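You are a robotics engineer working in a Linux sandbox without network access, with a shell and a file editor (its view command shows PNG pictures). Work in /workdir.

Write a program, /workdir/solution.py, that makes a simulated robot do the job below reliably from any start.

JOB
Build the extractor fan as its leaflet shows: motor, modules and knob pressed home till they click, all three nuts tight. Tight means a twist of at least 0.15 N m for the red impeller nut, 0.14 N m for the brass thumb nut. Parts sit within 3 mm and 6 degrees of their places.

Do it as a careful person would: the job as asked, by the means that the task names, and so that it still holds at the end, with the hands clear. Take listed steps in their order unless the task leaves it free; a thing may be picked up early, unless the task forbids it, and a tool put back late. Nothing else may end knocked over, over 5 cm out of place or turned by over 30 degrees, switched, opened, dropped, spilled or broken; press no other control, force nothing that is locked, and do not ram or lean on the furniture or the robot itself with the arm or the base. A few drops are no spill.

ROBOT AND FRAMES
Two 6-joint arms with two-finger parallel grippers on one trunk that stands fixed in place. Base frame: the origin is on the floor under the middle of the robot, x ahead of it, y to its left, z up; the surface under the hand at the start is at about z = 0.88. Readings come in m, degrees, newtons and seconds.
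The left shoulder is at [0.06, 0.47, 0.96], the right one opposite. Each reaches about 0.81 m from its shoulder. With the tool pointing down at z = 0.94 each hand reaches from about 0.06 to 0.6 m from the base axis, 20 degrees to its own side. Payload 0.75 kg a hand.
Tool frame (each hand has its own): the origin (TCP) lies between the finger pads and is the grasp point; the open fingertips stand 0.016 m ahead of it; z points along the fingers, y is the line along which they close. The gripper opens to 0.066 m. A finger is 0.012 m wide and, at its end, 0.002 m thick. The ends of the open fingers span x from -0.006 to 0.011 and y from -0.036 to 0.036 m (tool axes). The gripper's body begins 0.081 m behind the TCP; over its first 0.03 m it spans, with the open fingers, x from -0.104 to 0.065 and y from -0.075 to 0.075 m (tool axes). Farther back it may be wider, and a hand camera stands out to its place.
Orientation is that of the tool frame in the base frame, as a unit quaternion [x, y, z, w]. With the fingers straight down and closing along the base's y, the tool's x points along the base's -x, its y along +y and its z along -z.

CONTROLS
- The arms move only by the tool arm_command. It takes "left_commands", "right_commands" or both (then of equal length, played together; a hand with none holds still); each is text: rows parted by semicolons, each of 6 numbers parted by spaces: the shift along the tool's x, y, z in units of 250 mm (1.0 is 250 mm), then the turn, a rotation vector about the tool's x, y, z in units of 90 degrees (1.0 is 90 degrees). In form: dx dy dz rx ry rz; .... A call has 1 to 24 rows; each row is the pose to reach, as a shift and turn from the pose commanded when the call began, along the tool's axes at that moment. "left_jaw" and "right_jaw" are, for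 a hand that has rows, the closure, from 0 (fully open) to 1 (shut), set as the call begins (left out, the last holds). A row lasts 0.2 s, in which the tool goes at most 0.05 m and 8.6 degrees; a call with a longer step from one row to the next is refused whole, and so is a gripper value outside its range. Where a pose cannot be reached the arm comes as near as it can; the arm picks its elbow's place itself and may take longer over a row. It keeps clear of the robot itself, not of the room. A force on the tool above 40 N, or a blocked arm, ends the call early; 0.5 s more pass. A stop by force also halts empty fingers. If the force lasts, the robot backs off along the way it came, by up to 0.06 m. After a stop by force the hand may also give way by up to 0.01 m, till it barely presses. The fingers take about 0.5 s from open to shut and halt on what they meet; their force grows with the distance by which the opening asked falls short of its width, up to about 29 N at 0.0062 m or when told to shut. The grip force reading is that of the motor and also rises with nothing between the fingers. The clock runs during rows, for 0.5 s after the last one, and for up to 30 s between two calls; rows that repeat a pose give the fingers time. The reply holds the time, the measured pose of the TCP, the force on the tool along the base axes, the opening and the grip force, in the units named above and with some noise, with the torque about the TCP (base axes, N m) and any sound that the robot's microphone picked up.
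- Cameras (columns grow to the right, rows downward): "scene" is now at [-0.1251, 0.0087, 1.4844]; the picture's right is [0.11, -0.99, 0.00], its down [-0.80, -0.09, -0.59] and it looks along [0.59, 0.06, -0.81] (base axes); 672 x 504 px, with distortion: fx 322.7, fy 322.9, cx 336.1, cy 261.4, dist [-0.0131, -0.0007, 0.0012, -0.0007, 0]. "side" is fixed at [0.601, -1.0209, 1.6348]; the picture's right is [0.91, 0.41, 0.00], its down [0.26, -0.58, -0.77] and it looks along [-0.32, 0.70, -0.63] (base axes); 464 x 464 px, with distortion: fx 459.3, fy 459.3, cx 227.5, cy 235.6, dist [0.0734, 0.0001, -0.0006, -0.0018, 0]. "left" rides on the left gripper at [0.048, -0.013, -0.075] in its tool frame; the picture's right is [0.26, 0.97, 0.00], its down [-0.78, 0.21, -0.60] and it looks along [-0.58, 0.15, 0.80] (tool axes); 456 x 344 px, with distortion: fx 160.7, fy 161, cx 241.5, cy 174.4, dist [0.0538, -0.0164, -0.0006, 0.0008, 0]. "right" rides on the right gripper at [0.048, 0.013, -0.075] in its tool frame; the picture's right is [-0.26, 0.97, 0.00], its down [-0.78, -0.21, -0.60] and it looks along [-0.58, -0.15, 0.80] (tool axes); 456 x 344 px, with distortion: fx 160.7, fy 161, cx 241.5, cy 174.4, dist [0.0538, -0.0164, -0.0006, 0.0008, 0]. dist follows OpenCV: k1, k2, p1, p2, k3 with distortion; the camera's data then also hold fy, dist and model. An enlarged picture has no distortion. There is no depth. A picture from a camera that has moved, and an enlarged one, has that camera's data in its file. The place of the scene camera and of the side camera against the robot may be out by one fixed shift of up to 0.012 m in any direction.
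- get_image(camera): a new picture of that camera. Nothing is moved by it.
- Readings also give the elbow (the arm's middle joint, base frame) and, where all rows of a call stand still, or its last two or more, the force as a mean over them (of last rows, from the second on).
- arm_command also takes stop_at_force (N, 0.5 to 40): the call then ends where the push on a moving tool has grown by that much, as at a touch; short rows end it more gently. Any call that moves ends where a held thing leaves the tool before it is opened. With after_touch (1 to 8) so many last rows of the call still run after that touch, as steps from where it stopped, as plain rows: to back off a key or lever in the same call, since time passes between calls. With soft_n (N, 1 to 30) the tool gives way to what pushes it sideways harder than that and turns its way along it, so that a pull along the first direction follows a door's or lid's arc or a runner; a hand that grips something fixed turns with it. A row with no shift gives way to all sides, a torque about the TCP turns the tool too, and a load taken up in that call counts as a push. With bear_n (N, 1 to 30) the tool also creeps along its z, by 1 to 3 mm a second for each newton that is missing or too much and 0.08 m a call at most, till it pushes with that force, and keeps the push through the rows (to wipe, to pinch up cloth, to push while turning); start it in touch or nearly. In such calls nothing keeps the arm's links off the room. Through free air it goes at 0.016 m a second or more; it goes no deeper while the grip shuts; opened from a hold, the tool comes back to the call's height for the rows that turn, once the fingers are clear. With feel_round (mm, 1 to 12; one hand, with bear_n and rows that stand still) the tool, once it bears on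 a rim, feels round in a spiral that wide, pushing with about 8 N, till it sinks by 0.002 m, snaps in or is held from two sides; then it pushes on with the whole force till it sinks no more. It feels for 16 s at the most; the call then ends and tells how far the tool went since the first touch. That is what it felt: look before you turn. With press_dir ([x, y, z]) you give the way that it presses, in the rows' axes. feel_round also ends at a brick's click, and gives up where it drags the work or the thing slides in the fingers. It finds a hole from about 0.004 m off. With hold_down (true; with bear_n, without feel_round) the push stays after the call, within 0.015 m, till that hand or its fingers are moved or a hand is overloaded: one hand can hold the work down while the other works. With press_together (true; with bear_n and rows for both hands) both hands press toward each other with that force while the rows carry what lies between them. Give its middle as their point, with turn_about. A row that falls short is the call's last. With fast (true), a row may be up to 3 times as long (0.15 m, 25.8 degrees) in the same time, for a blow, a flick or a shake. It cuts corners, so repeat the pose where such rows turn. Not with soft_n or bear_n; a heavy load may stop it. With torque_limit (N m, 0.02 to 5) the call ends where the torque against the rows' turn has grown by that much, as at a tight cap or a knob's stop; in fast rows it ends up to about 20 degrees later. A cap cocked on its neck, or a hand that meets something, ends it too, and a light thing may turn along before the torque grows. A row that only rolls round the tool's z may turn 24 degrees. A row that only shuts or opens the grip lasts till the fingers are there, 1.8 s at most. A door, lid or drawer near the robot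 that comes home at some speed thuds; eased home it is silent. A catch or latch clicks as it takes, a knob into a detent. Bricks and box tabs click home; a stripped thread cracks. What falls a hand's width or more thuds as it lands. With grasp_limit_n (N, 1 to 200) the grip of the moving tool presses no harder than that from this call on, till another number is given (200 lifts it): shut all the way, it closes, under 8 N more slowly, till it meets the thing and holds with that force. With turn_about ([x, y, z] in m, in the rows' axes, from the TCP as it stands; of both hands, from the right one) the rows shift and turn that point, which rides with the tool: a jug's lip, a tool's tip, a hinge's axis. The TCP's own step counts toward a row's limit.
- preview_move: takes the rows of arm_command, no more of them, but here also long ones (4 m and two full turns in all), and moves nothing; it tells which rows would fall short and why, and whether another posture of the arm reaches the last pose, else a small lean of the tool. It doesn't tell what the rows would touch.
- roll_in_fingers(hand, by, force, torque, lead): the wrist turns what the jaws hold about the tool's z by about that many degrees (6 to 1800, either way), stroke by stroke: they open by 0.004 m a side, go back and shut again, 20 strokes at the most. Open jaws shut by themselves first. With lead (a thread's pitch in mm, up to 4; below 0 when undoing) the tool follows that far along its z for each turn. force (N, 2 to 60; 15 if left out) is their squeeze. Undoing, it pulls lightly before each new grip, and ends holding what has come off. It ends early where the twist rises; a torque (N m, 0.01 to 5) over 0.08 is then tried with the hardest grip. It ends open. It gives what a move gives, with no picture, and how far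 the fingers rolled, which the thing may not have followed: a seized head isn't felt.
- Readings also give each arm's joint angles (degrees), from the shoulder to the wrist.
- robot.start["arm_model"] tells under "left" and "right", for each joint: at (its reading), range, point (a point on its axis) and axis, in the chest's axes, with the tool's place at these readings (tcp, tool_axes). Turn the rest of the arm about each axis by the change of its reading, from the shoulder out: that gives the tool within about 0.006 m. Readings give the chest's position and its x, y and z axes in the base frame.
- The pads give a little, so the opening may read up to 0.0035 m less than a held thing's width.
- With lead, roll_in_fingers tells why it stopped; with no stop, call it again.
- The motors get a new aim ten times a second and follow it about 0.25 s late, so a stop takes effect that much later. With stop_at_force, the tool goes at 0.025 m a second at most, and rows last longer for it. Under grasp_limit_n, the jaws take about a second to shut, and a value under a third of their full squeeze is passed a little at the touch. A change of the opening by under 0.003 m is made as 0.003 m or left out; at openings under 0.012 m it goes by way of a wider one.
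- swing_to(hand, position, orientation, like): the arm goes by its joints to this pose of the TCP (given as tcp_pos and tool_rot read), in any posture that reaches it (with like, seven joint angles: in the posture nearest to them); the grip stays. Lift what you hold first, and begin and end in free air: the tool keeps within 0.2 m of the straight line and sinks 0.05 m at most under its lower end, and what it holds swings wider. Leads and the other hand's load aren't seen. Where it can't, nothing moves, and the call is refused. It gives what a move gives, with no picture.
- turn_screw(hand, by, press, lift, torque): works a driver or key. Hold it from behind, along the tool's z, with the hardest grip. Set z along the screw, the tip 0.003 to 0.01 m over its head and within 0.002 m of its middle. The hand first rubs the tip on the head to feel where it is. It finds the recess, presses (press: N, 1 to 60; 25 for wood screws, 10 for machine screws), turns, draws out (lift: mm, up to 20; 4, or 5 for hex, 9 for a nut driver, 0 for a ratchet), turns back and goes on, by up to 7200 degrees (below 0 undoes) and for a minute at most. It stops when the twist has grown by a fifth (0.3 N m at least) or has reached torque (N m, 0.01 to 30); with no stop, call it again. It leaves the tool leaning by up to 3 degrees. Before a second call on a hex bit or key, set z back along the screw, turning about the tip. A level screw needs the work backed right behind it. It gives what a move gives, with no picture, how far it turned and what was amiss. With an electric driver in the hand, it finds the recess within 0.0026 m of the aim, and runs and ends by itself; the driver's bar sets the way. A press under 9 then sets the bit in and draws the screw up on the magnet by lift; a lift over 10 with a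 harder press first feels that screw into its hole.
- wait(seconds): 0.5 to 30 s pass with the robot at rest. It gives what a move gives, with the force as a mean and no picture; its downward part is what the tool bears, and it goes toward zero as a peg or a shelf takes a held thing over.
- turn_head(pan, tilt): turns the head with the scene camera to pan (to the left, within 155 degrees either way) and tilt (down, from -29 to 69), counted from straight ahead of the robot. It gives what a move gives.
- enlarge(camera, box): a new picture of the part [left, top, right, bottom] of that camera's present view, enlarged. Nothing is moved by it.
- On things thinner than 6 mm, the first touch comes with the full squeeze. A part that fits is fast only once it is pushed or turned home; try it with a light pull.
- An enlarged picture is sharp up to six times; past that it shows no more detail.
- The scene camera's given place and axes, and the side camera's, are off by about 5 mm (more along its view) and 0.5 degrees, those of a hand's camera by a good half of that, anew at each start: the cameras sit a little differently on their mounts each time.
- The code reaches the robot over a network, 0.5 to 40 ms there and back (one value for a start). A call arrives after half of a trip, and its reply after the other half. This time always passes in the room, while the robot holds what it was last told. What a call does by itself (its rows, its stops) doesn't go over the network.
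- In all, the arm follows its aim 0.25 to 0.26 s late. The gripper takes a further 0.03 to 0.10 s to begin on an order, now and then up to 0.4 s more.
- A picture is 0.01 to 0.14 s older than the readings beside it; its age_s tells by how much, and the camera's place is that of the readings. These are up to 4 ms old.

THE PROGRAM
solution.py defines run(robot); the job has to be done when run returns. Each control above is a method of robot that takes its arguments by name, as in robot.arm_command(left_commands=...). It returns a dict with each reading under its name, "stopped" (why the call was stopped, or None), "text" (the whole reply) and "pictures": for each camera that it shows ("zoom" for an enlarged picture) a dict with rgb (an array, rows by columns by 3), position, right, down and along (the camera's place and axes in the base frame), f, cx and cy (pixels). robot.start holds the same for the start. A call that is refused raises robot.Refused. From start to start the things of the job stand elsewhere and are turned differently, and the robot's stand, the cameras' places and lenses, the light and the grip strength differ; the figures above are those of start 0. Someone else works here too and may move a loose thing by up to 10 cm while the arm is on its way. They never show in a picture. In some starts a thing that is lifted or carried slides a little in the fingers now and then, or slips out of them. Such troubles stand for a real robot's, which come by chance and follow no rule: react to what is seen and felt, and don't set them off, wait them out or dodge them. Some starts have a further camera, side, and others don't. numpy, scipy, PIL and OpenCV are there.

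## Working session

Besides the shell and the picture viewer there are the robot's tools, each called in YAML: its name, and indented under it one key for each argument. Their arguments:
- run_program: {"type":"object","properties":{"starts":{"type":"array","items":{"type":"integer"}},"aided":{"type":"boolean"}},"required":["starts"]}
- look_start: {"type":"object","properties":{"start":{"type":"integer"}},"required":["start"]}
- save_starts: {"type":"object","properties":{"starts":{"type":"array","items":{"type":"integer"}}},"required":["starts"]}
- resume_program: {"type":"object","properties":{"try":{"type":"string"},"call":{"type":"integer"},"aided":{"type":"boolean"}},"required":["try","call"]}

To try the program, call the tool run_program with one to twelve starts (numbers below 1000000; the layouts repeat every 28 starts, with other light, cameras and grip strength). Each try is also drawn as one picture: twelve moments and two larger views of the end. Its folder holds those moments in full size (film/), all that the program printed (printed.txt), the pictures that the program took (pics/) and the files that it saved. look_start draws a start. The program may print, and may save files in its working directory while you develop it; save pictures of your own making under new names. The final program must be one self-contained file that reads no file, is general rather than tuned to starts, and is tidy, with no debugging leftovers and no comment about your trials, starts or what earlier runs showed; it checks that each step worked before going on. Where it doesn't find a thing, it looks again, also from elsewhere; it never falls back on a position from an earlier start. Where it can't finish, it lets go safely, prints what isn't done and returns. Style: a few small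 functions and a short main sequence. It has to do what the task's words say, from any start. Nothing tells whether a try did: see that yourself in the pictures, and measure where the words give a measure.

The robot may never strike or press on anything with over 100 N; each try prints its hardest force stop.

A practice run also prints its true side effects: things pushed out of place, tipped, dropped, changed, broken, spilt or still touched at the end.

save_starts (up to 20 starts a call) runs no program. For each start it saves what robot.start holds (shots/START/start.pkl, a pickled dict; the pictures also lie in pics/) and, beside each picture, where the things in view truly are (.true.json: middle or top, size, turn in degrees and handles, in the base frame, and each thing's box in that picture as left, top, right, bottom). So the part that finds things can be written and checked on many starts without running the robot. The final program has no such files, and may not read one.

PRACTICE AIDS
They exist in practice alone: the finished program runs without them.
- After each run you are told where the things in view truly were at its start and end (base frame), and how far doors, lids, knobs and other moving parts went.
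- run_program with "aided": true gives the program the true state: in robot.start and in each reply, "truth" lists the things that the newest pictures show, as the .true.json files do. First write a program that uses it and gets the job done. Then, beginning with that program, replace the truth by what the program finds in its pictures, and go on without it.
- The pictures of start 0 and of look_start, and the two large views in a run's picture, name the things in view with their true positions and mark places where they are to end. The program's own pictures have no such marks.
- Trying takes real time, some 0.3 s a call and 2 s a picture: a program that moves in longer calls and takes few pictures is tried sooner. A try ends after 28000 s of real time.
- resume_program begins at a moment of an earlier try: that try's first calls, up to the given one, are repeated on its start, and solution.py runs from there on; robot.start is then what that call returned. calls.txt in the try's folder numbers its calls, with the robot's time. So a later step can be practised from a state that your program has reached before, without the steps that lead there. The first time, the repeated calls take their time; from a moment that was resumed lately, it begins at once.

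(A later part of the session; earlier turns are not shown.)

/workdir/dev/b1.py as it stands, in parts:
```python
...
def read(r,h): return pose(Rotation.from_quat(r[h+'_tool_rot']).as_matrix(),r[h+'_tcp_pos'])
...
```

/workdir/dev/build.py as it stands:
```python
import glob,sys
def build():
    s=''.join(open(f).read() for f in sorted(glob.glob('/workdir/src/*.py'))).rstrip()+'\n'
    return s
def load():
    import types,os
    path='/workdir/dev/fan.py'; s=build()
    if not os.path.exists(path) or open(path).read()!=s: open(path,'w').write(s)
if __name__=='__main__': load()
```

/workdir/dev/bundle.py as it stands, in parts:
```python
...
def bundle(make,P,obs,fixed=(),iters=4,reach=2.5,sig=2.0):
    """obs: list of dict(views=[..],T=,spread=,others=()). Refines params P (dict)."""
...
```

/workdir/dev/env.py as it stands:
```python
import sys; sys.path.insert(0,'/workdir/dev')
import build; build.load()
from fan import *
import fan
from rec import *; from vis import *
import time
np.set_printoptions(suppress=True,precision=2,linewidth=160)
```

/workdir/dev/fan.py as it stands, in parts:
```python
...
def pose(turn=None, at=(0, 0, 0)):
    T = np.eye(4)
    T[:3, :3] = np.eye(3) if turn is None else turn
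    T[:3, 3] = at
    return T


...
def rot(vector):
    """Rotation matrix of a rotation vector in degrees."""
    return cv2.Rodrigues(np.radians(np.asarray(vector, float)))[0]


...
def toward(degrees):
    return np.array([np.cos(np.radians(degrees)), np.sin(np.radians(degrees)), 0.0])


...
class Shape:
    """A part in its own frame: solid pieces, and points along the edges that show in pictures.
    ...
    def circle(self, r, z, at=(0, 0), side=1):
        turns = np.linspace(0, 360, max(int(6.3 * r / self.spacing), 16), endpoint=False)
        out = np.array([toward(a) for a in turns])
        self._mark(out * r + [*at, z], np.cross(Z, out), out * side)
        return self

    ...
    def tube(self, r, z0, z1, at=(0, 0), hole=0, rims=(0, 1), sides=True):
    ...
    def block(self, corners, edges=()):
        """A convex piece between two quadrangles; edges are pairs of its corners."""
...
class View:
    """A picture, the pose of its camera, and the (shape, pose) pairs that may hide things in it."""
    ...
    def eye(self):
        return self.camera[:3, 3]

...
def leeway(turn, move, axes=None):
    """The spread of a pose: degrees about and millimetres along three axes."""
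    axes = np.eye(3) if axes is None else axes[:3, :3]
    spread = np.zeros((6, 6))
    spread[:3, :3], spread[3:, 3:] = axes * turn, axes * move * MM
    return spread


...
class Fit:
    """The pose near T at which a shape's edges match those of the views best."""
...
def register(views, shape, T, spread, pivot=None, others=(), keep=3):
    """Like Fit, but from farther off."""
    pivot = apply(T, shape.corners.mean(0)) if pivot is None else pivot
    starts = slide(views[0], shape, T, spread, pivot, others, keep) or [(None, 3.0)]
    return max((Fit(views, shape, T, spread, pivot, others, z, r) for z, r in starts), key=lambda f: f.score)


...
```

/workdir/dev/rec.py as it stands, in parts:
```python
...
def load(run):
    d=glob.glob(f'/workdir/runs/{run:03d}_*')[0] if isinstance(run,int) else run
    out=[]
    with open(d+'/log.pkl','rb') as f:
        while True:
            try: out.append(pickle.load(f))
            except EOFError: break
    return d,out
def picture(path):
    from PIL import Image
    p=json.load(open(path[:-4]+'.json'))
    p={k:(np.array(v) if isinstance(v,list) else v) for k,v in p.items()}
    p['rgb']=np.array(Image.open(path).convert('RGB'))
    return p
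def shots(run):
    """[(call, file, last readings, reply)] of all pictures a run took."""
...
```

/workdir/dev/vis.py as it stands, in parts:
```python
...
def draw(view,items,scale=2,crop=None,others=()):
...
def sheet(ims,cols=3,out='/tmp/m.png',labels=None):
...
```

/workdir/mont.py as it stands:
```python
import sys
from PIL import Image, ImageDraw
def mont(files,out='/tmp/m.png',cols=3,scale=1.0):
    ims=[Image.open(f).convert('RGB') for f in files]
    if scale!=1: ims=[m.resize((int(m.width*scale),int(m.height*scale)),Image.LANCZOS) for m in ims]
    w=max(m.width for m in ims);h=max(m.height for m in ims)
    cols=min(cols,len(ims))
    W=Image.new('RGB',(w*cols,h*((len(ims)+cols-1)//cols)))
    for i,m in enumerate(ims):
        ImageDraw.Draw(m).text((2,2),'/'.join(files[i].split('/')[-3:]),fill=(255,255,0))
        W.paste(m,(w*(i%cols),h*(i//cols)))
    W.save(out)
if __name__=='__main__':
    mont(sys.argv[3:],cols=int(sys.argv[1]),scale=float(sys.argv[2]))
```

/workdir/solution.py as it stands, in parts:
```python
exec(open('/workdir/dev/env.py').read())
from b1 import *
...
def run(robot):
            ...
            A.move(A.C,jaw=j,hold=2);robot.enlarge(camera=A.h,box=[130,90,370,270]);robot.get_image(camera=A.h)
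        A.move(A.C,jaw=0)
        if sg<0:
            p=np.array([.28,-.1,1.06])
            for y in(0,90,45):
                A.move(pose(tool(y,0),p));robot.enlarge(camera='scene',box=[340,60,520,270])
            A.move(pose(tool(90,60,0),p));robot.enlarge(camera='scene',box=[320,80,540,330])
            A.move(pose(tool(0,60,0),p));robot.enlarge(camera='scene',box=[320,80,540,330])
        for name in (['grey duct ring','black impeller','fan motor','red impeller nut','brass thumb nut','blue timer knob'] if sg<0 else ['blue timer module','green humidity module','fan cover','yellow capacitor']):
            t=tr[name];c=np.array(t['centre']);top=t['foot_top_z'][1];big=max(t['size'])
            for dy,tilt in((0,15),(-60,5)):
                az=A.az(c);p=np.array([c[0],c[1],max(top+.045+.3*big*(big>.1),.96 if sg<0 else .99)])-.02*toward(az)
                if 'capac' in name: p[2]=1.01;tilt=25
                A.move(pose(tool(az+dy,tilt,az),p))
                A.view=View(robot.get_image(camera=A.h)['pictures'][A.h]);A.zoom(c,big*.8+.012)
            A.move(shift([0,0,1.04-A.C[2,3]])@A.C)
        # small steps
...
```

View /tmp/m.png

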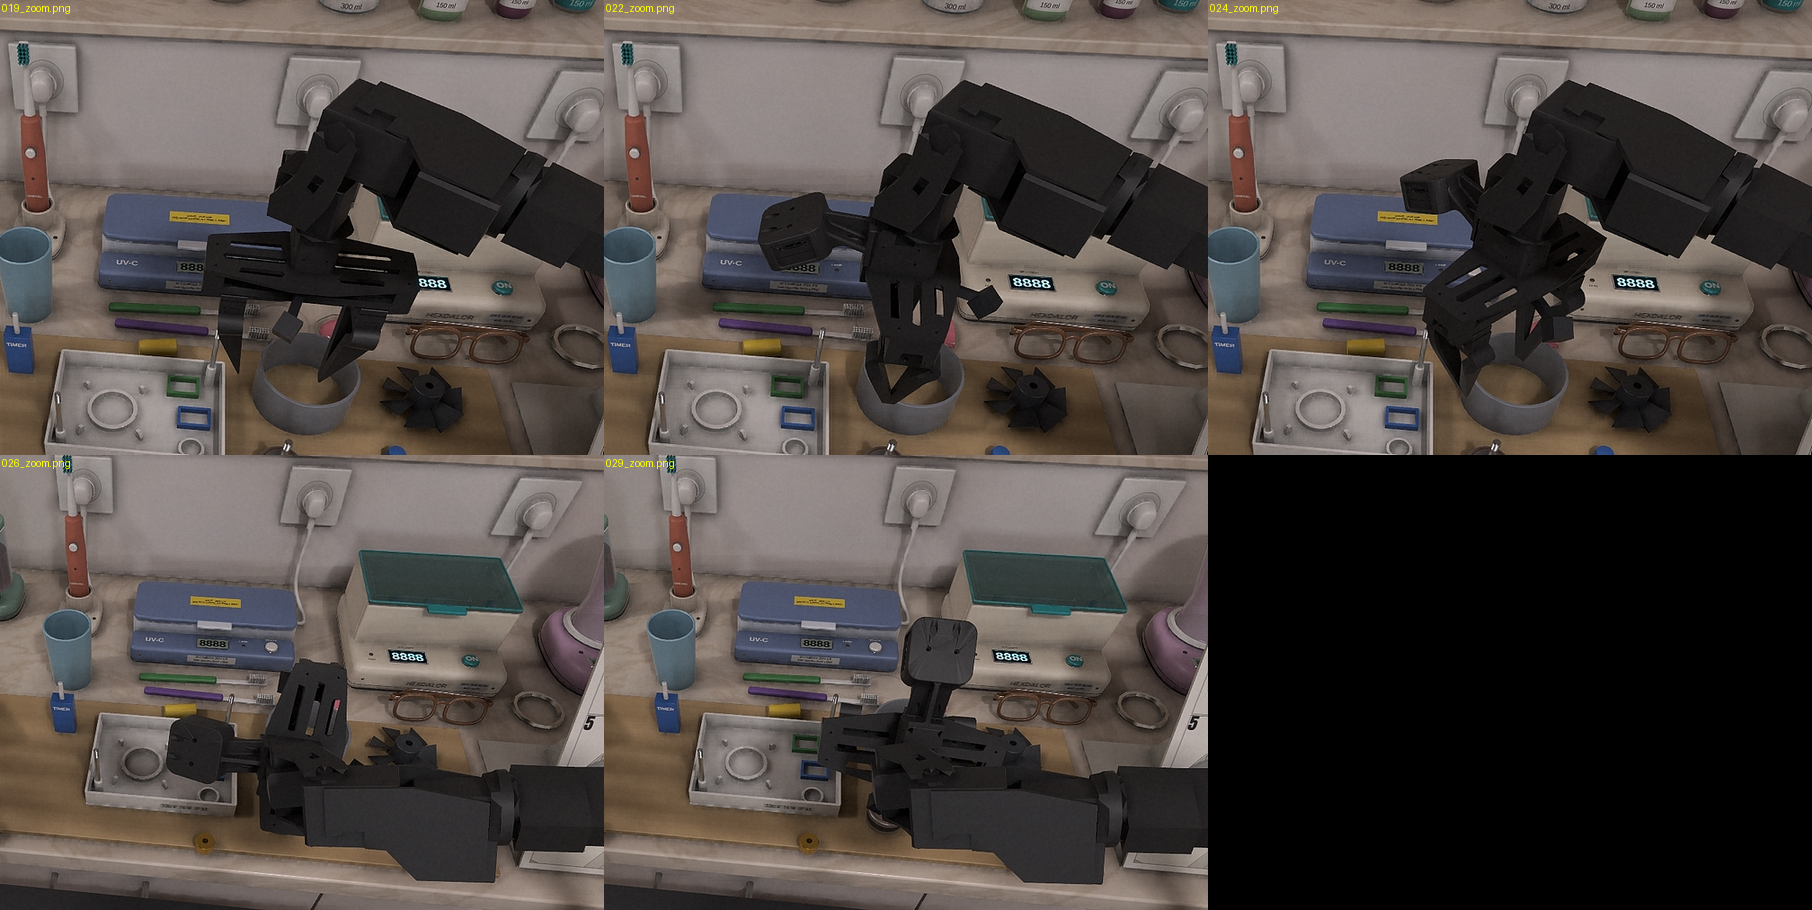

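```bash
cd /workdir/runs/008_start5/pics && ls | grep zoom.png | tr '\n' ' '; F=($(ls *_zoom.png)); python3 ../../../mont.py 4 0.9 ${F[13]} ${F[14]} ${F[27]} ${F[28]} ${F[31]} ${F[32]} ${F[29]} ${F[30]}; cp /tmp/m.png /tmp/m1.png; cd ../../006_start0/pics;  python3 ../../../mont.py 4 0.62 005_zoom.png 006_zoom.png 007_zoom.png 008_zoom.png 009_zoom.png 010_zoom.png 011_zoom.png 012_zoom.png 013_zoom.png 014_zoom.png 015_zoom.png 016_zoom.png
```

```text
005_zoom.png 008_zoom.png 011_zoom.png 014_zoom.png 019_zoom.png 022_zoom.png 024_zoom.png 026_zoom.png 029_zoom.png 032_zoom.png 036_zoom.png 040_zoom.png 043_zoom.png 048_zoom.png 051_zoom.png 056_zoom.png 059_zoom.png 064_zoom.png 067_zoom.png 072_zoom.png 075_zoom.png 112_zoom.png 115_zoom.png 118_zoom.png 122_zoom.png 127_zoom.png 130_zoom.png 135_zoom.png 138_zoom.png 143_zoom.png 146_zoom.png 151_zoom.png 154_zoom.png 
```

View /tmp/m1.png

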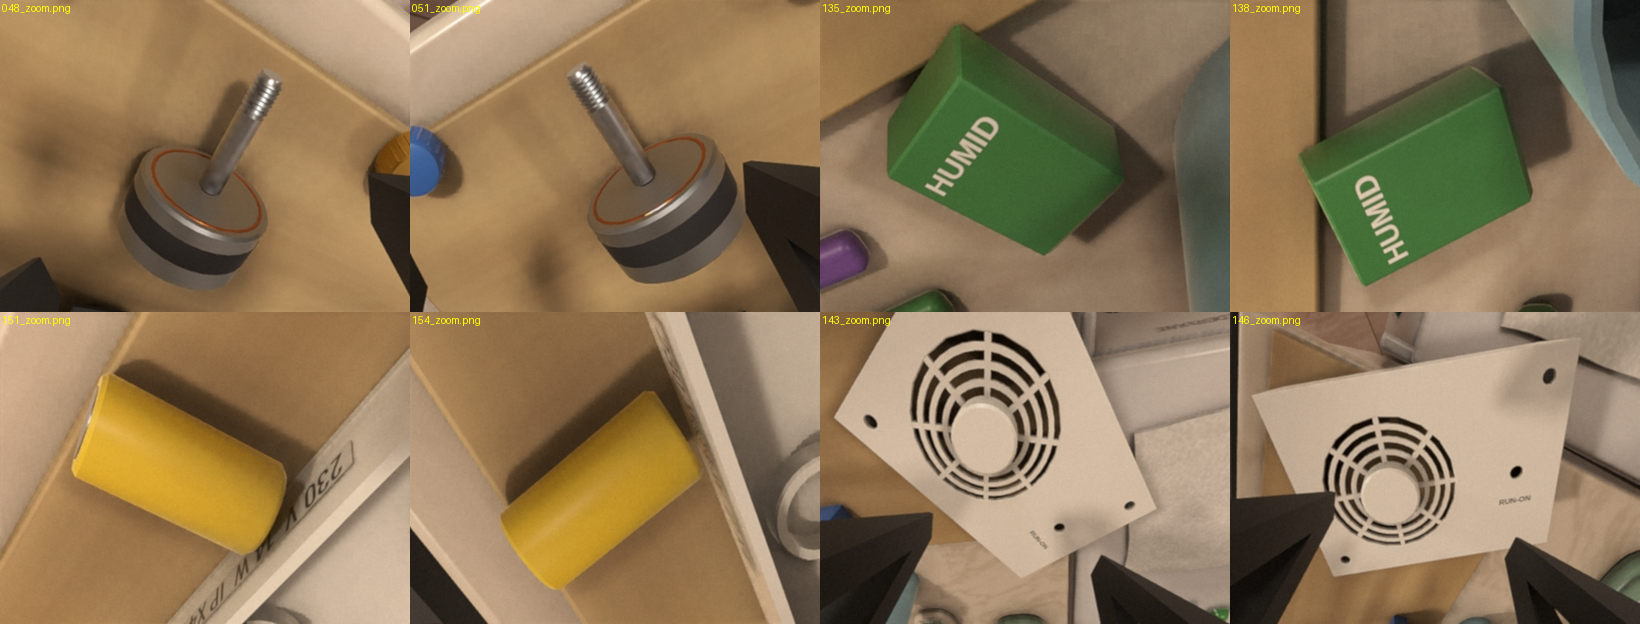

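View /tmp/m.png

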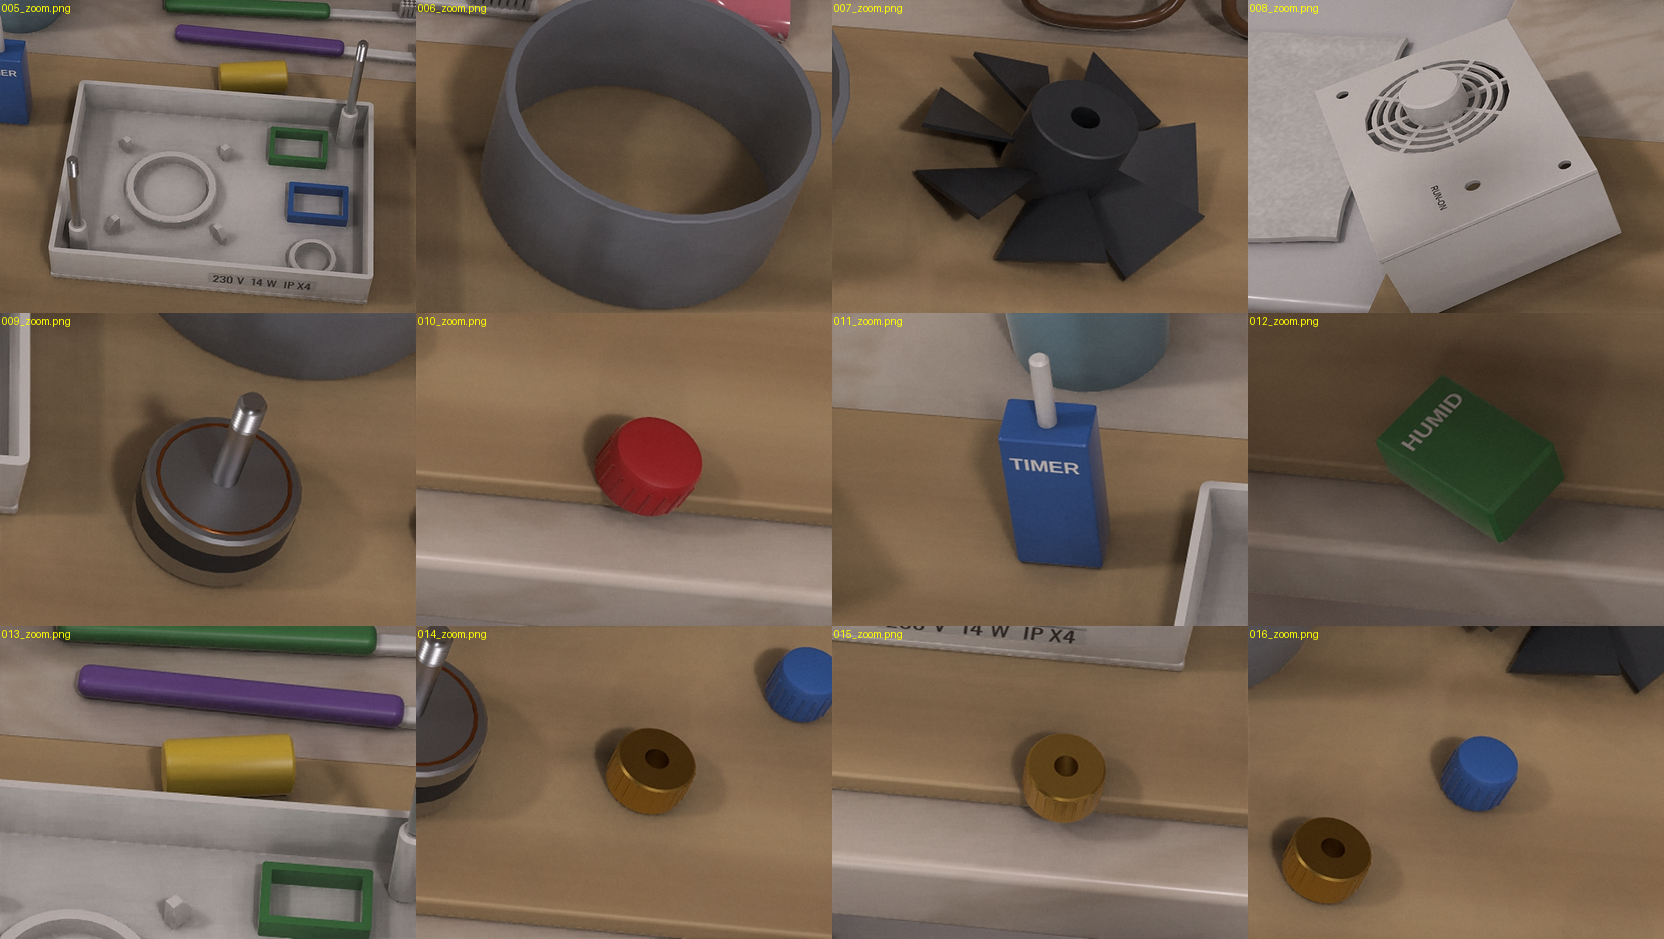

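```bash
cd /workdir && cat > dev/m1.py <<'E'
exec(open('/workdir/dev/env.py').read())
from bundle import *
import json,os,pickle
ORDER=['grey duct ring','black impeller','fan motor','red impeller nut','brass thumb nut','blue timer knob','blue timer module','green humidity module','fan cover','yellow capacitor']
def views(name):
    out=[]
    for run in('/workdir/runs/008_start0','/workdir/runs/008_start5'):
        d,log=load(run);tr={t['name']:t for t in log[0][3]['truth']}
        Zs=[s for s in shots(run) if s[1].endswith('zoom.png')]
        Zs=Zs[9:21]+Zs[25:33];k=ORDER.index(name)
        for s in Zs[2*k:2*k+2]: out.append((View(picture(s[1])),tr[name],'hand'))
    d,log=load('/workdir/runs/008_start0');T=log[0][3]['truth']
    T=json.load(open('/workdir/shots/0/pics/000_scene.true.json'))['things']
    for k,t in enumerate(T[:12]):
        if t['name']==name: out.append((View(picture('/workdir/runs/006_start0/pics/%03d_zoom.png'%(5+k))),t,'scene'))
    return out
def start(S,name,turns=None,free=1.0):
    obs=[]
    for k,(v,t,kind) in enumerate(views(name)):
        best=None
        for R in (turns(t) if turns else [np.eye(3)]):
            mid=(S.corners.min(0)+S.corners.max(0))/2
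            T=pose(R,np.array(t['centre'])-R@mid)
            sp=np.hstack([leeway(2.5,4)]) if kind=='hand' else leeway(.5,6)
            F=register([v],S,T,sp,pivot=v.eye,keep=5)
            F=Fit([v],S,F.T,leeway(2*free,3))
            if best is None or F.score>best.score: best=F
        obs.append(dict(views=[v],T=best.T,spread=leeway(2*free,3),score=best.score))
    print([round(o['score'],2) for o in obs])
    return obs
def show(S,obs,scale=1):
    sheet([cv2.resize(draw(o['views'][0],[(S,o['T'])],scale=2),(684,516),interpolation=cv2.INTER_AREA) for o in obs],3)
def lying(t,n=12): return [rot([0,0,a])@rot([90,0,0]) for a in np.arange(n)*360/n] if t['tilt']>45 else [np.eye(3)]
E
cat > /tmp/t.py <<'E'
exec(open('/workdir/dev/m1.py').read())
def motor(r=22,h=21,b0=7,b1=15,rt=20.5,ht=23,c0=17.5,c1=18.5,rs=3.2,H=61,rb=22.1):
    S=Shape(1.5).tube(r,0,h).tube(rt,h,ht,rims=(1,),sides=False).tube(rs,ht,H)
    return S.circle(rb,b0).circle(rb,b1).circle(c0,ht).circle(c1,ht)
P=dict(r=22,h=21,b0=7,b1=15,rt=20.5,ht=23,c0=17.5,c1=18.5,rs=3.2,H=61,rb=22.1)
obs=start(motor(),'fan motor',lambda t:lying(t,24),2)
for r in(5,3,2): P=bundle(motor,P,obs,fixed=('r','rb'),reach=r)
show(motor(**P),obs)
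E
time python3 /tmp/t.py
```

```text
[0.38, 0.51, 0.48, 0.45, 0.47]
score 0.53 rms 0.80 h=21.18 b0=7.30 b1=16.06 rt=20.79 ht=23.00 c0=17.74 c1=18.73 rs=3.48 H=60.48(0.1)
score 0.63 rms 0.47 h=21.42 b0=7.43 b1=16.30 rt=21.02 ht=22.63 c0=17.84 c1=19.03 rs=3.54 H=60.33(0.1)
score 0.70 rms 0.29 h=21.46 b0=7.42 b1=16.31 rt=20.99 ht=22.56 c0=17.84 c1=19.05 rs=3.65 H=60.38(0.1)
real	0m6.051s
user	0m5.999s
sys	0m0.295s
```

View /tmp/m.png

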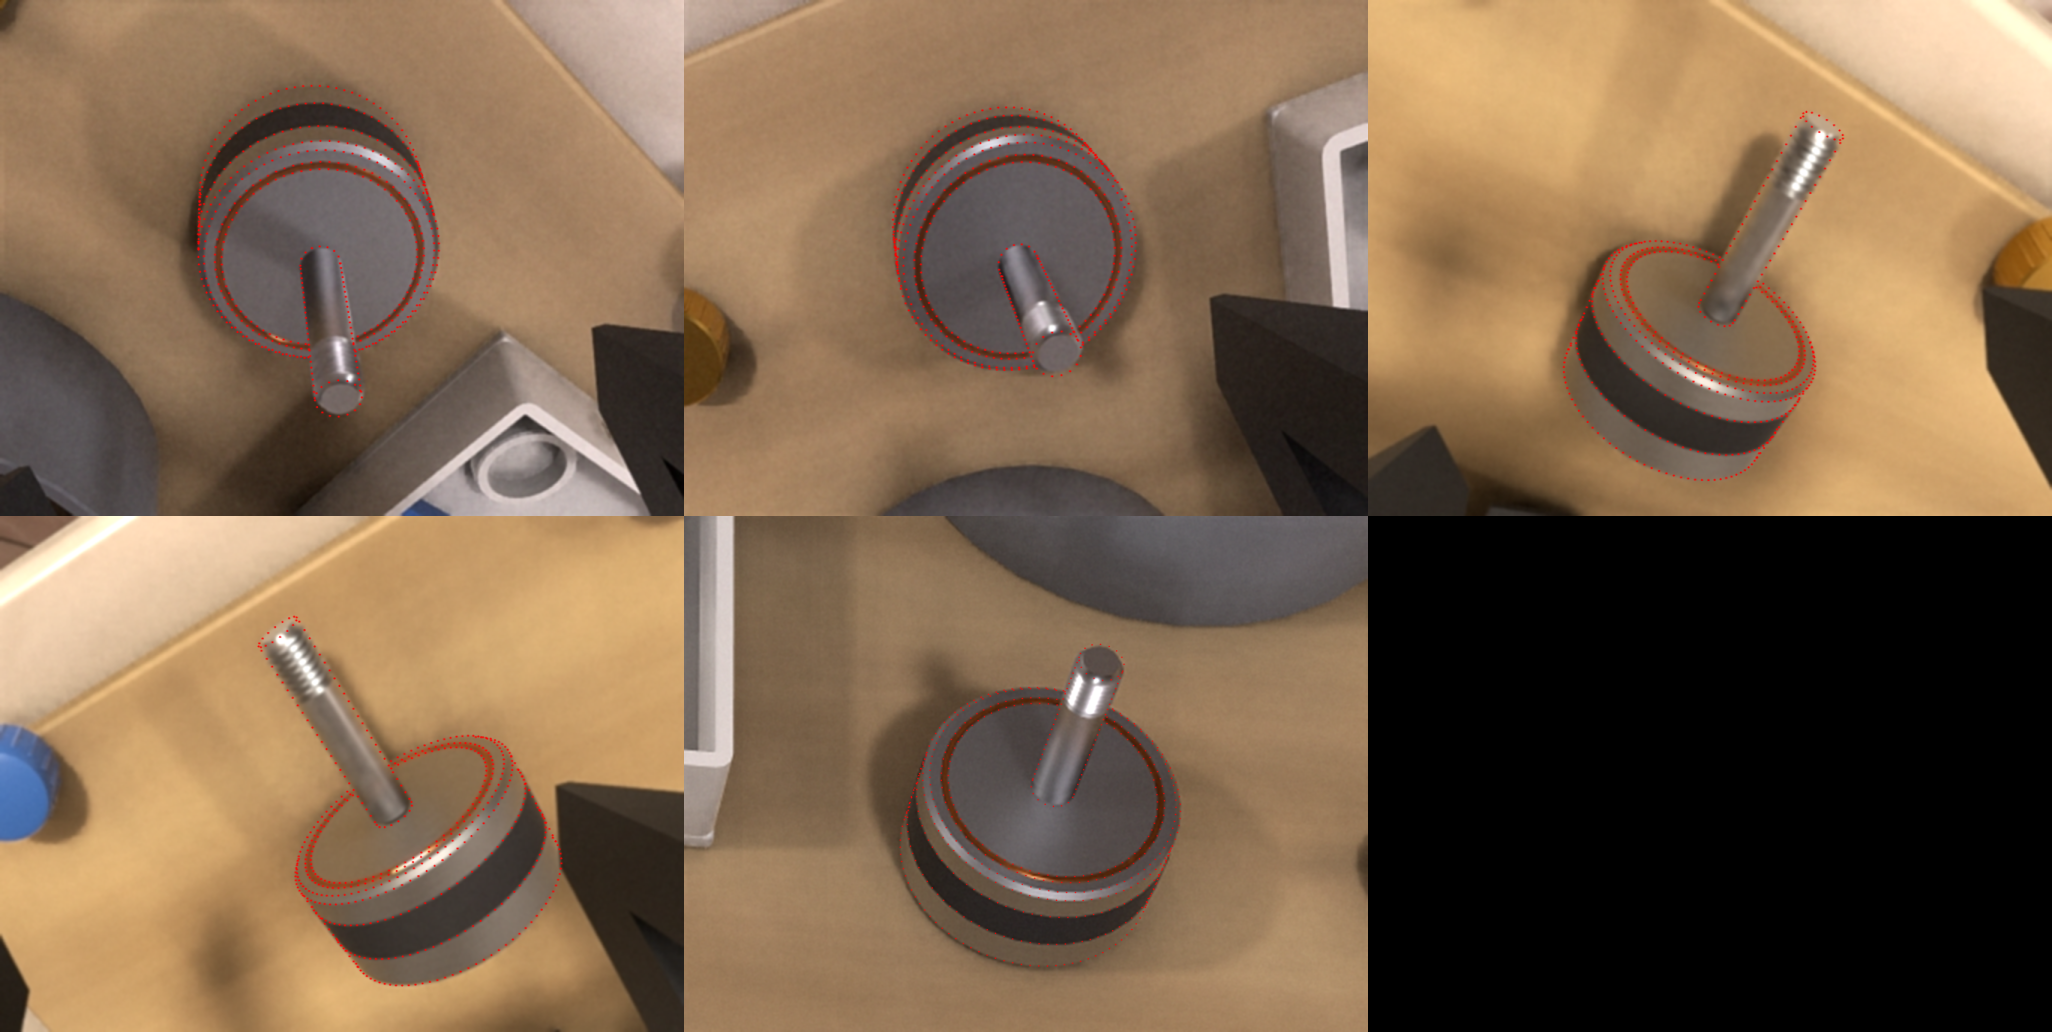

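```bash
cd /workdir && cat > /tmp/t.py <<'E'
exec(open('/workdir/dev/m1.py').read())
ims=[]
def go(name,make,P,fixed,turns=None,pick=(0,),free=1.,reach=(6,4,2.5)):
    obs=start(make(**P),name,turns,free)
    import io,contextlib
    for r in reach:
        with contextlib.redirect_stdout(io.StringIO()) as f: P=bundle(make,P,obs,fixed=fixed,reach=r)
    print(name,f.getvalue().strip())
    for k in pick: ims.append(cv2.resize(draw(obs[k]['views'][0],[(make(**P),obs[k]['T'])],scale=2),(456,344),interpolation=cv2.INTER_AREA))
    return obs
def motor(r,h,b0,b1,rt,ht,c0,c1,rs,H,rb,rth,hth,rtip):
    S=Shape(1.5).tube(r,0,h).tube(rt,h,ht,rims=(1,),sides=False).tube(rs,ht,hth,rims=(0,)).tube(rth,hth,H-1.2,rims=(0,)).tube(rtip,H-1.2,H,rims=(1,),sides=False)
    return S.circle(rb,b0).circle(rb,b1).circle(c0,ht).circle(c1,ht)
go('fan motor',motor,dict(r=22,h=21.4,b0=7.4,b1=16.3,rt=21,ht=22.6,c0=17.85,c1=19.05,rs=3.25,H=61.3,rb=22.1,rth=3.5,hth=51,rtip=2.6),('r','rb'),lambda t:lying(t,24),(1,),2,(3,2))
def ring(r,ri,h): return Shape(3).tube(r,0,h,hole=ri)
go('grey duct ring',ring,dict(r=52,ri=48.5,h=48),('r',))
def cap(r,h,rt,ht): return Shape(1).tube(r,0,h,rims=(0,)).tube(rt,h,ht,rims=(1,),sides=False)
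go('red impeller nut',cap,dict(r=12,h=14.3,rt=11,ht=15.5),('r',))
go('blue timer knob',cap,dict(r=9,h=13.3,rt=8.2,ht=14.5),('r',))
def brass(r,h,rt,ht,rh): return Shape(1).tube(r,0,h,rims=(0,),hole=rh).tube(rt,h,ht,hole=rh,rims=(1,),sides=False)
go('brass thumb nut',brass,dict(r=11,h=11.8,rt=10.2,ht=12.6,rh=3),('r',),pick=(1,))
def cp(r,h0,h,rt,rb,H): return Shape(1.5).tube(r,h0,h,rims=()).tube(rt,h,H,rims=(1,),sides=False).tube(rb,0,h0,rims=(0,),sides=False)
go('yellow capacitor',cp,dict(r=10,h0=1,h=41,rt=9,rb=9.2,H=42),('r',),lambda t:lying(t,36),(0,2),2)
def green(a,b,h): return Shape(1.5).box(a,b,0,h)
go('green humidity module',green,dict(a=13.8,b=8.8,h=42.6),('h',),lambda t:[rot([0,0,a])@rot([t['tilt'],0,0]) for a in range(0,360,10)],(0,),2)
def timer(a,b,h,rs,H): return Shape(1.5).box(a,b,0,h).tube(rs,h,H)
go('blue timer module',timer,dict(a=13.8,b=8.8,h=61,rs=3,H=84.5),('H',),lambda t:[rot([0,0,t['yaw']])],(0,4))
def hub(r,h,rh): return Shape(1.5).tube(r,10,h,hole=rh,rims=(1,))
o=go('black impeller',hub,dict(r=14,h=28,rh=3.7),('h','r'),pick=(0,4))
pickle.dump([x['T'] for x in o],open('/tmp/imp.pkl','wb'))
sheet(ims,4)
E
time python3 /tmp/t.py
```

```text
[0.69, 0.65, 0.68, 0.65, 0.7]
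fan motor score 0.70 rms 0.29 h=21.47 b0=7.42 b1=16.31 rt=20.99 ht=22.56 c0=17.84 c1=19.05 rs=3.46 H=60.60(0.1) rth=3.80 hth=51.03(0.2) rtip=2.98
[0.64, 0.6, 0.62, 0.62, 0.63]
grey duct ring score 0.68 rms 0.37 ri=48.74 h=47.23
[0.61, 0.65, 0.57, 0.63, 0.63]
red impeller nut score 0.71 rms 0.37 h=14.30(1.0) rt=10.98(1.0) ht=14.26(1.0)
[0.61, 0.65, 0.57, 0.6, 0.64]
blue timer knob score 0.69 rms 0.41 h=13.30(1.0) rt=8.21(1.0) ht=13.27(1.0)
[0.52, 0.53, 0.49, 0.54, 0.66, 0.58]
brass thumb nut score 0.66 rms 0.35 h=11.80(1.0) rt=10.32 ht=12.37 rh=3.31
[0.74, 0.76, 0.76, 0.75, 0.61]
yellow capacitor score 0.75 rms 0.24 h0=1.00(1.0) h=41.00(1.0) rt=8.78 rb=8.89(0.2) H=41.97
[0.71, 0.68, 0.7, 0.75, 0.59]
green humidity module score 0.68 rms 0.31 a=13.63 b=8.88
[0.73, 0.76, 0.74, 0.75, 0.61]
blue timer module score 0.73 rms 0.28 a=14.01 b=8.89 h=61.65(0.2) rs=3.09
[0.26, 0.31, 0.55, 0.3, 0.27]
black impeller score 0.62 rms 0.35 rh=3.74
real	0m26.008s
user	0m26.059s
sys	0m0.514s
```

View /tmp/m.png

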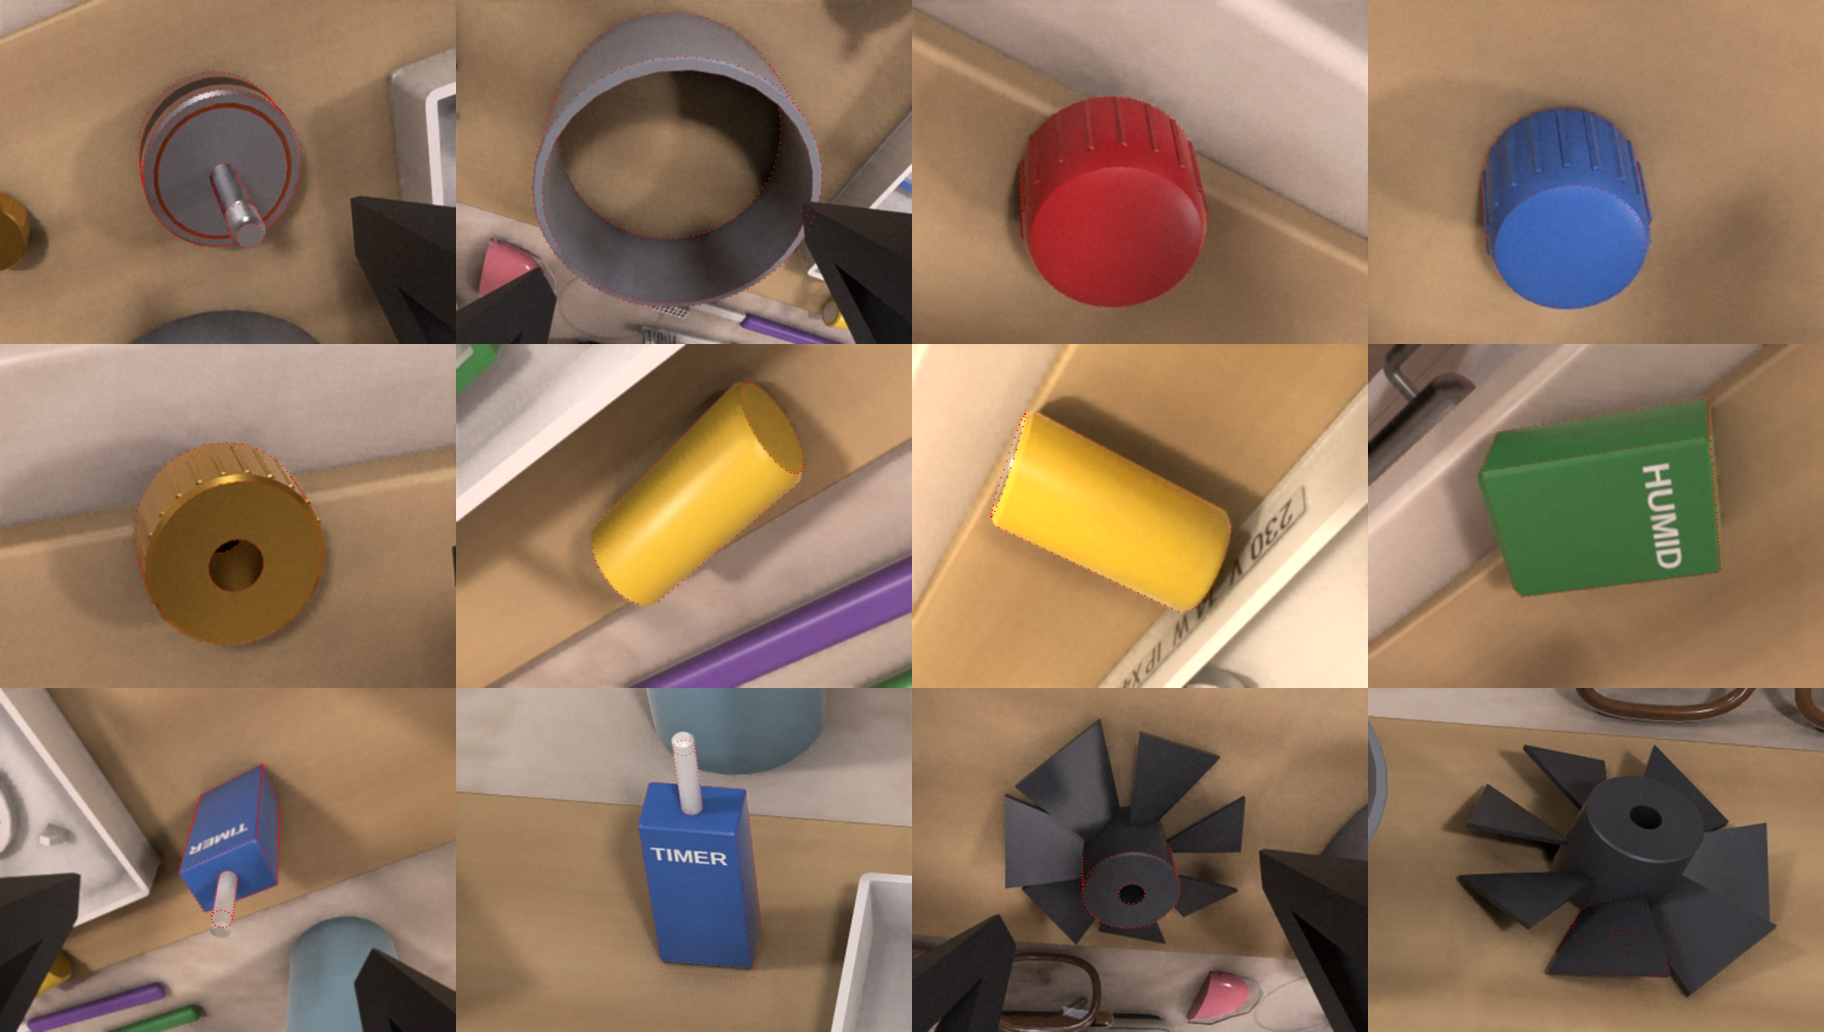

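```bash
cd /workdir && cat >> dev/m1.py <<'E'
ims=[]
def go(name,make,P,fixed,turns=None,pick=(0,),free=1.,reach=(6,4,2.5)):
    obs=start(make(**P),name,turns,free)
    import io,contextlib
    for r in reach:
        with contextlib.redirect_stdout(io.StringIO()) as f: P=bundle(make,P,obs,fixed=fixed,reach=r)
    print(name,f.getvalue().strip())
    for k in pick: ims.append(cv2.resize(draw(obs[k]['views'][0],[(make(**P),obs[k]['T'])],scale=2),(456,344),interpolation=cv2.INTER_AREA))
    return obs
E
cat > /tmp/t.py <<'E'
exec(open('/workdir/dev/m1.py').read())
def timer(a,b,h,rs,H): return Shape(1.5).box(a,b,0,h).tube(rs,h,H)
go('blue timer module',timer,dict(a=13.8,b=8.8,h=57.5,rs=3,H=84.5),('a',),lambda t:[rot([0,0,t['yaw']])],(0,4))
def imp(r,h,rh,y0,z0,y1,z1,R0,Y0,Z0,R1,Y1,Z1):
    S=Shape(1.5).tube(r,0,h,hole=rh,rims=(1,))
    for k in range(7):
        c=np.array([[13,y0,z0],[R0,Y0,Z0],[R1,Y1,Z1],[13,y1,z1]])@rot([0,0,k*360/7]).T
        S.block(np.vstack([c-.6*Z,c]),[(4,5),(5,6),(6,7)])
    return S
for s in(1,-1):
    go('black impeller',imp,dict(r=14,h=28,rh=3.74,y0=-5*s,z0=5,y1=5*s,z1=11,R0=42,Y0=-12*s,Z0=1.5,R1=42,Y1=12*s,Z1=15),('h',),lambda t:[rot([0,0,a]) for a in np.arange(8)*360/56],pick=(0,4),reach=(10,6,4,2.5))
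def cover(h,gx,rg,rh,H,r1,r2,sx,sy):
    S=Shape(3).box(90,65,0,h).tube(rh,h,H,(gx,0)).circle(rg,h,(gx,0),-1)
    S.circle(r1,h,(75,50),-1).circle(r1,h,(-75,-50),-1).circle(r2,h,(sx,sy),-1)
    return S
def ct(t): return [rot([0,0,t['yaw']])@rot(toward(a)*t['tilt']) for a in (range(0,360,45) if t['tilt'] else [0])]
go('fan cover',cover,dict(h=53,gx=-27,rg=39,rh=14,H=67,r1=3.5,r2=4,sx=60,sy=-2),(),ct,(0,1,2,3,4),1.5)
sheet(ims,4)
E
time python3 /tmp/t.py
```

```text
[0.73, 0.79, 0.76, 0.77, 0.72]
blue timer module score 0.77 rms 0.29 b=8.76 h=59.53(0.3) rs=3.02 H=86.88(0.4)
[0.31, 0.33, 0.33, 0.31, 0.21]
black impeller score 0.73 rms 0.19 r=15.73(0.4) rh=4.00(0.3) y0=-5.94(0.3) z0=7.94(1.0) y1=5.03(0.3) z1=13.68(1.0) R0=39.88(0.4) Y0=-14.55(0.5) Z0=2.94(0.6) R1=40.33(0.4) Y1=13.49(0.5) Z1=14.05(0.8)
[0.28, 0.26, 0.27, 0.23, 0.2]
black impeller score 0.43 rms 0.42 r=14.91(1.0) rh=4.14(1.0) y0=4.40(0.7) z0=4.58(1.0) y1=-4.81(0.5) z1=11.82(0.9) R0=40.81(0.4) Y0=12.61(0.6) Z0=-1.47(0.7) R1=43.97(0.3) Y1=-12.97(0.6) Z1=15.17(0.7)
[0.59, 0.64, 0.56, 0.52, 0.47]
fan cover score 0.72 rms 0.26 h=52.74(0.1) gx=-27.10 rg=37.56 rh=16.84(0.1) H=66.44(0.2) r1=3.54 r2=4.09 sx=60.01(0.1) sy=-2.17(0.1)
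real	0m14.152s
user	0m14.324s
sys	0m0.311s
```

View /tmp/m.png

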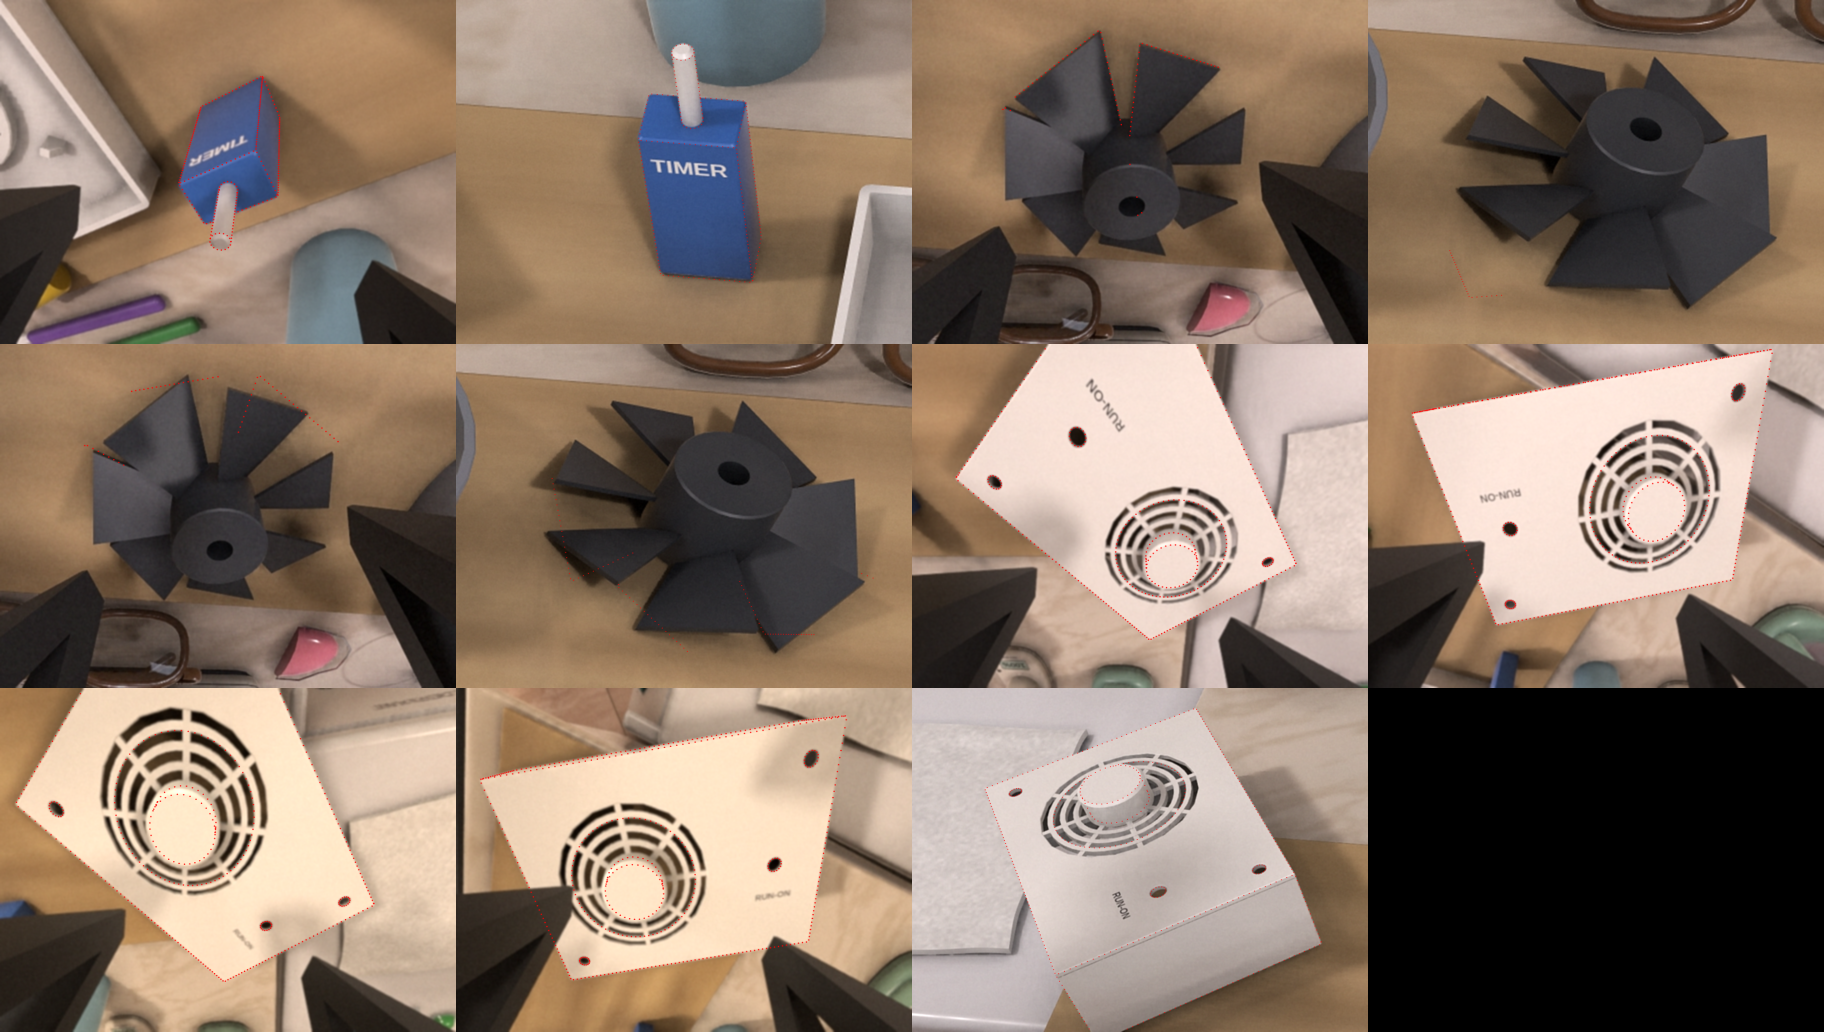

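```bash
cd /workdir && cat > /tmp/t.py <<'E'
exec(open('/workdir/dev/m1.py').read())
def imp(r,h,rh,y0,y1,R,Y0,Y1,zc,sl):
    S=Shape(1.5).tube(r,0,h,hole=rh,rims=(1,))
    for k in range(7):
        c=np.array([[x,y,zc+sl*y] for x,y in((13,y0),(R,Y0),(R,Y1),(13,y1))])@rot([0,0,k*360/7]).T
        S.block(np.vstack([c-1.2*Z,c]),[(4,5),(5,6),(6,7)])
    return S
go('black impeller',imp,dict(r=14.5,h=28,rh=3.8,y0=-5.5,y1=5,R=41,Y0=-14,Y1=14,zc=8.5,sl=.45),('h',),lambda t:[rot([0,0,a]) for a in np.arange(12)*360/84],pick=(0,1,3,4),reach=(8,6,4,2.5))
def cover(h,g0,g1,g2,g3,g4,g5,g6,rh,H,r1,r2):
    S=Shape(3).box(90,65,0,h).tube(rh,h,H,(-27,0))
    for k,g in enumerate((g0,g1,g2,g3,g4,g5,g6)): S.circle(g,h,(-27,0),(-1)**(k+1))
    S.circle(r1,h,(75,50),-1).circle(r1,h,(-75,-50),-1).circle(r2,h,(60,-2),-1)
    return S
def ct(t): return [rot([0,0,t['yaw']])@rot(toward(a)*t['tilt']) for a in (range(0,360,45) if t['tilt'] else [0])]
go('fan cover',cover,dict(h=53,g0=43,g1=37.5,g2=35,g3=30.5,g4=28,g5=23.5,g6=21,rh=17,H=67,r1=3.5,r2=4),(),ct,(0,1,2,4),1.5,reach=(4,3,2))
sheet(ims,4)
E
time python3 /tmp/t.py
```

```text
[0.46, 0.46, 0.43, 0.44, 0.29]
black impeller score 0.58 rms 0.41 r=15.67 rh=4.20 y0=-4.89(0.1) y1=4.79 R=41.15(0.1) Y0=-14.75(0.1) Y1=14.37(0.1) zc=8.29 sl=0.40
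[0.57, 0.57, 0.51, 0.52, 0.52]
fan cover score 0.73 rms 0.28 h=52.75(0.1) g0=44.42 g1=37.56 g2=34.22 g3=30.60 g4=26.77 g5=23.12 g6=19.32 rh=18.65 H=67.67(0.2) r1=3.53 r2=4.08
real	0m10.861s
user	0m11.132s
sys	0m0.188s
```

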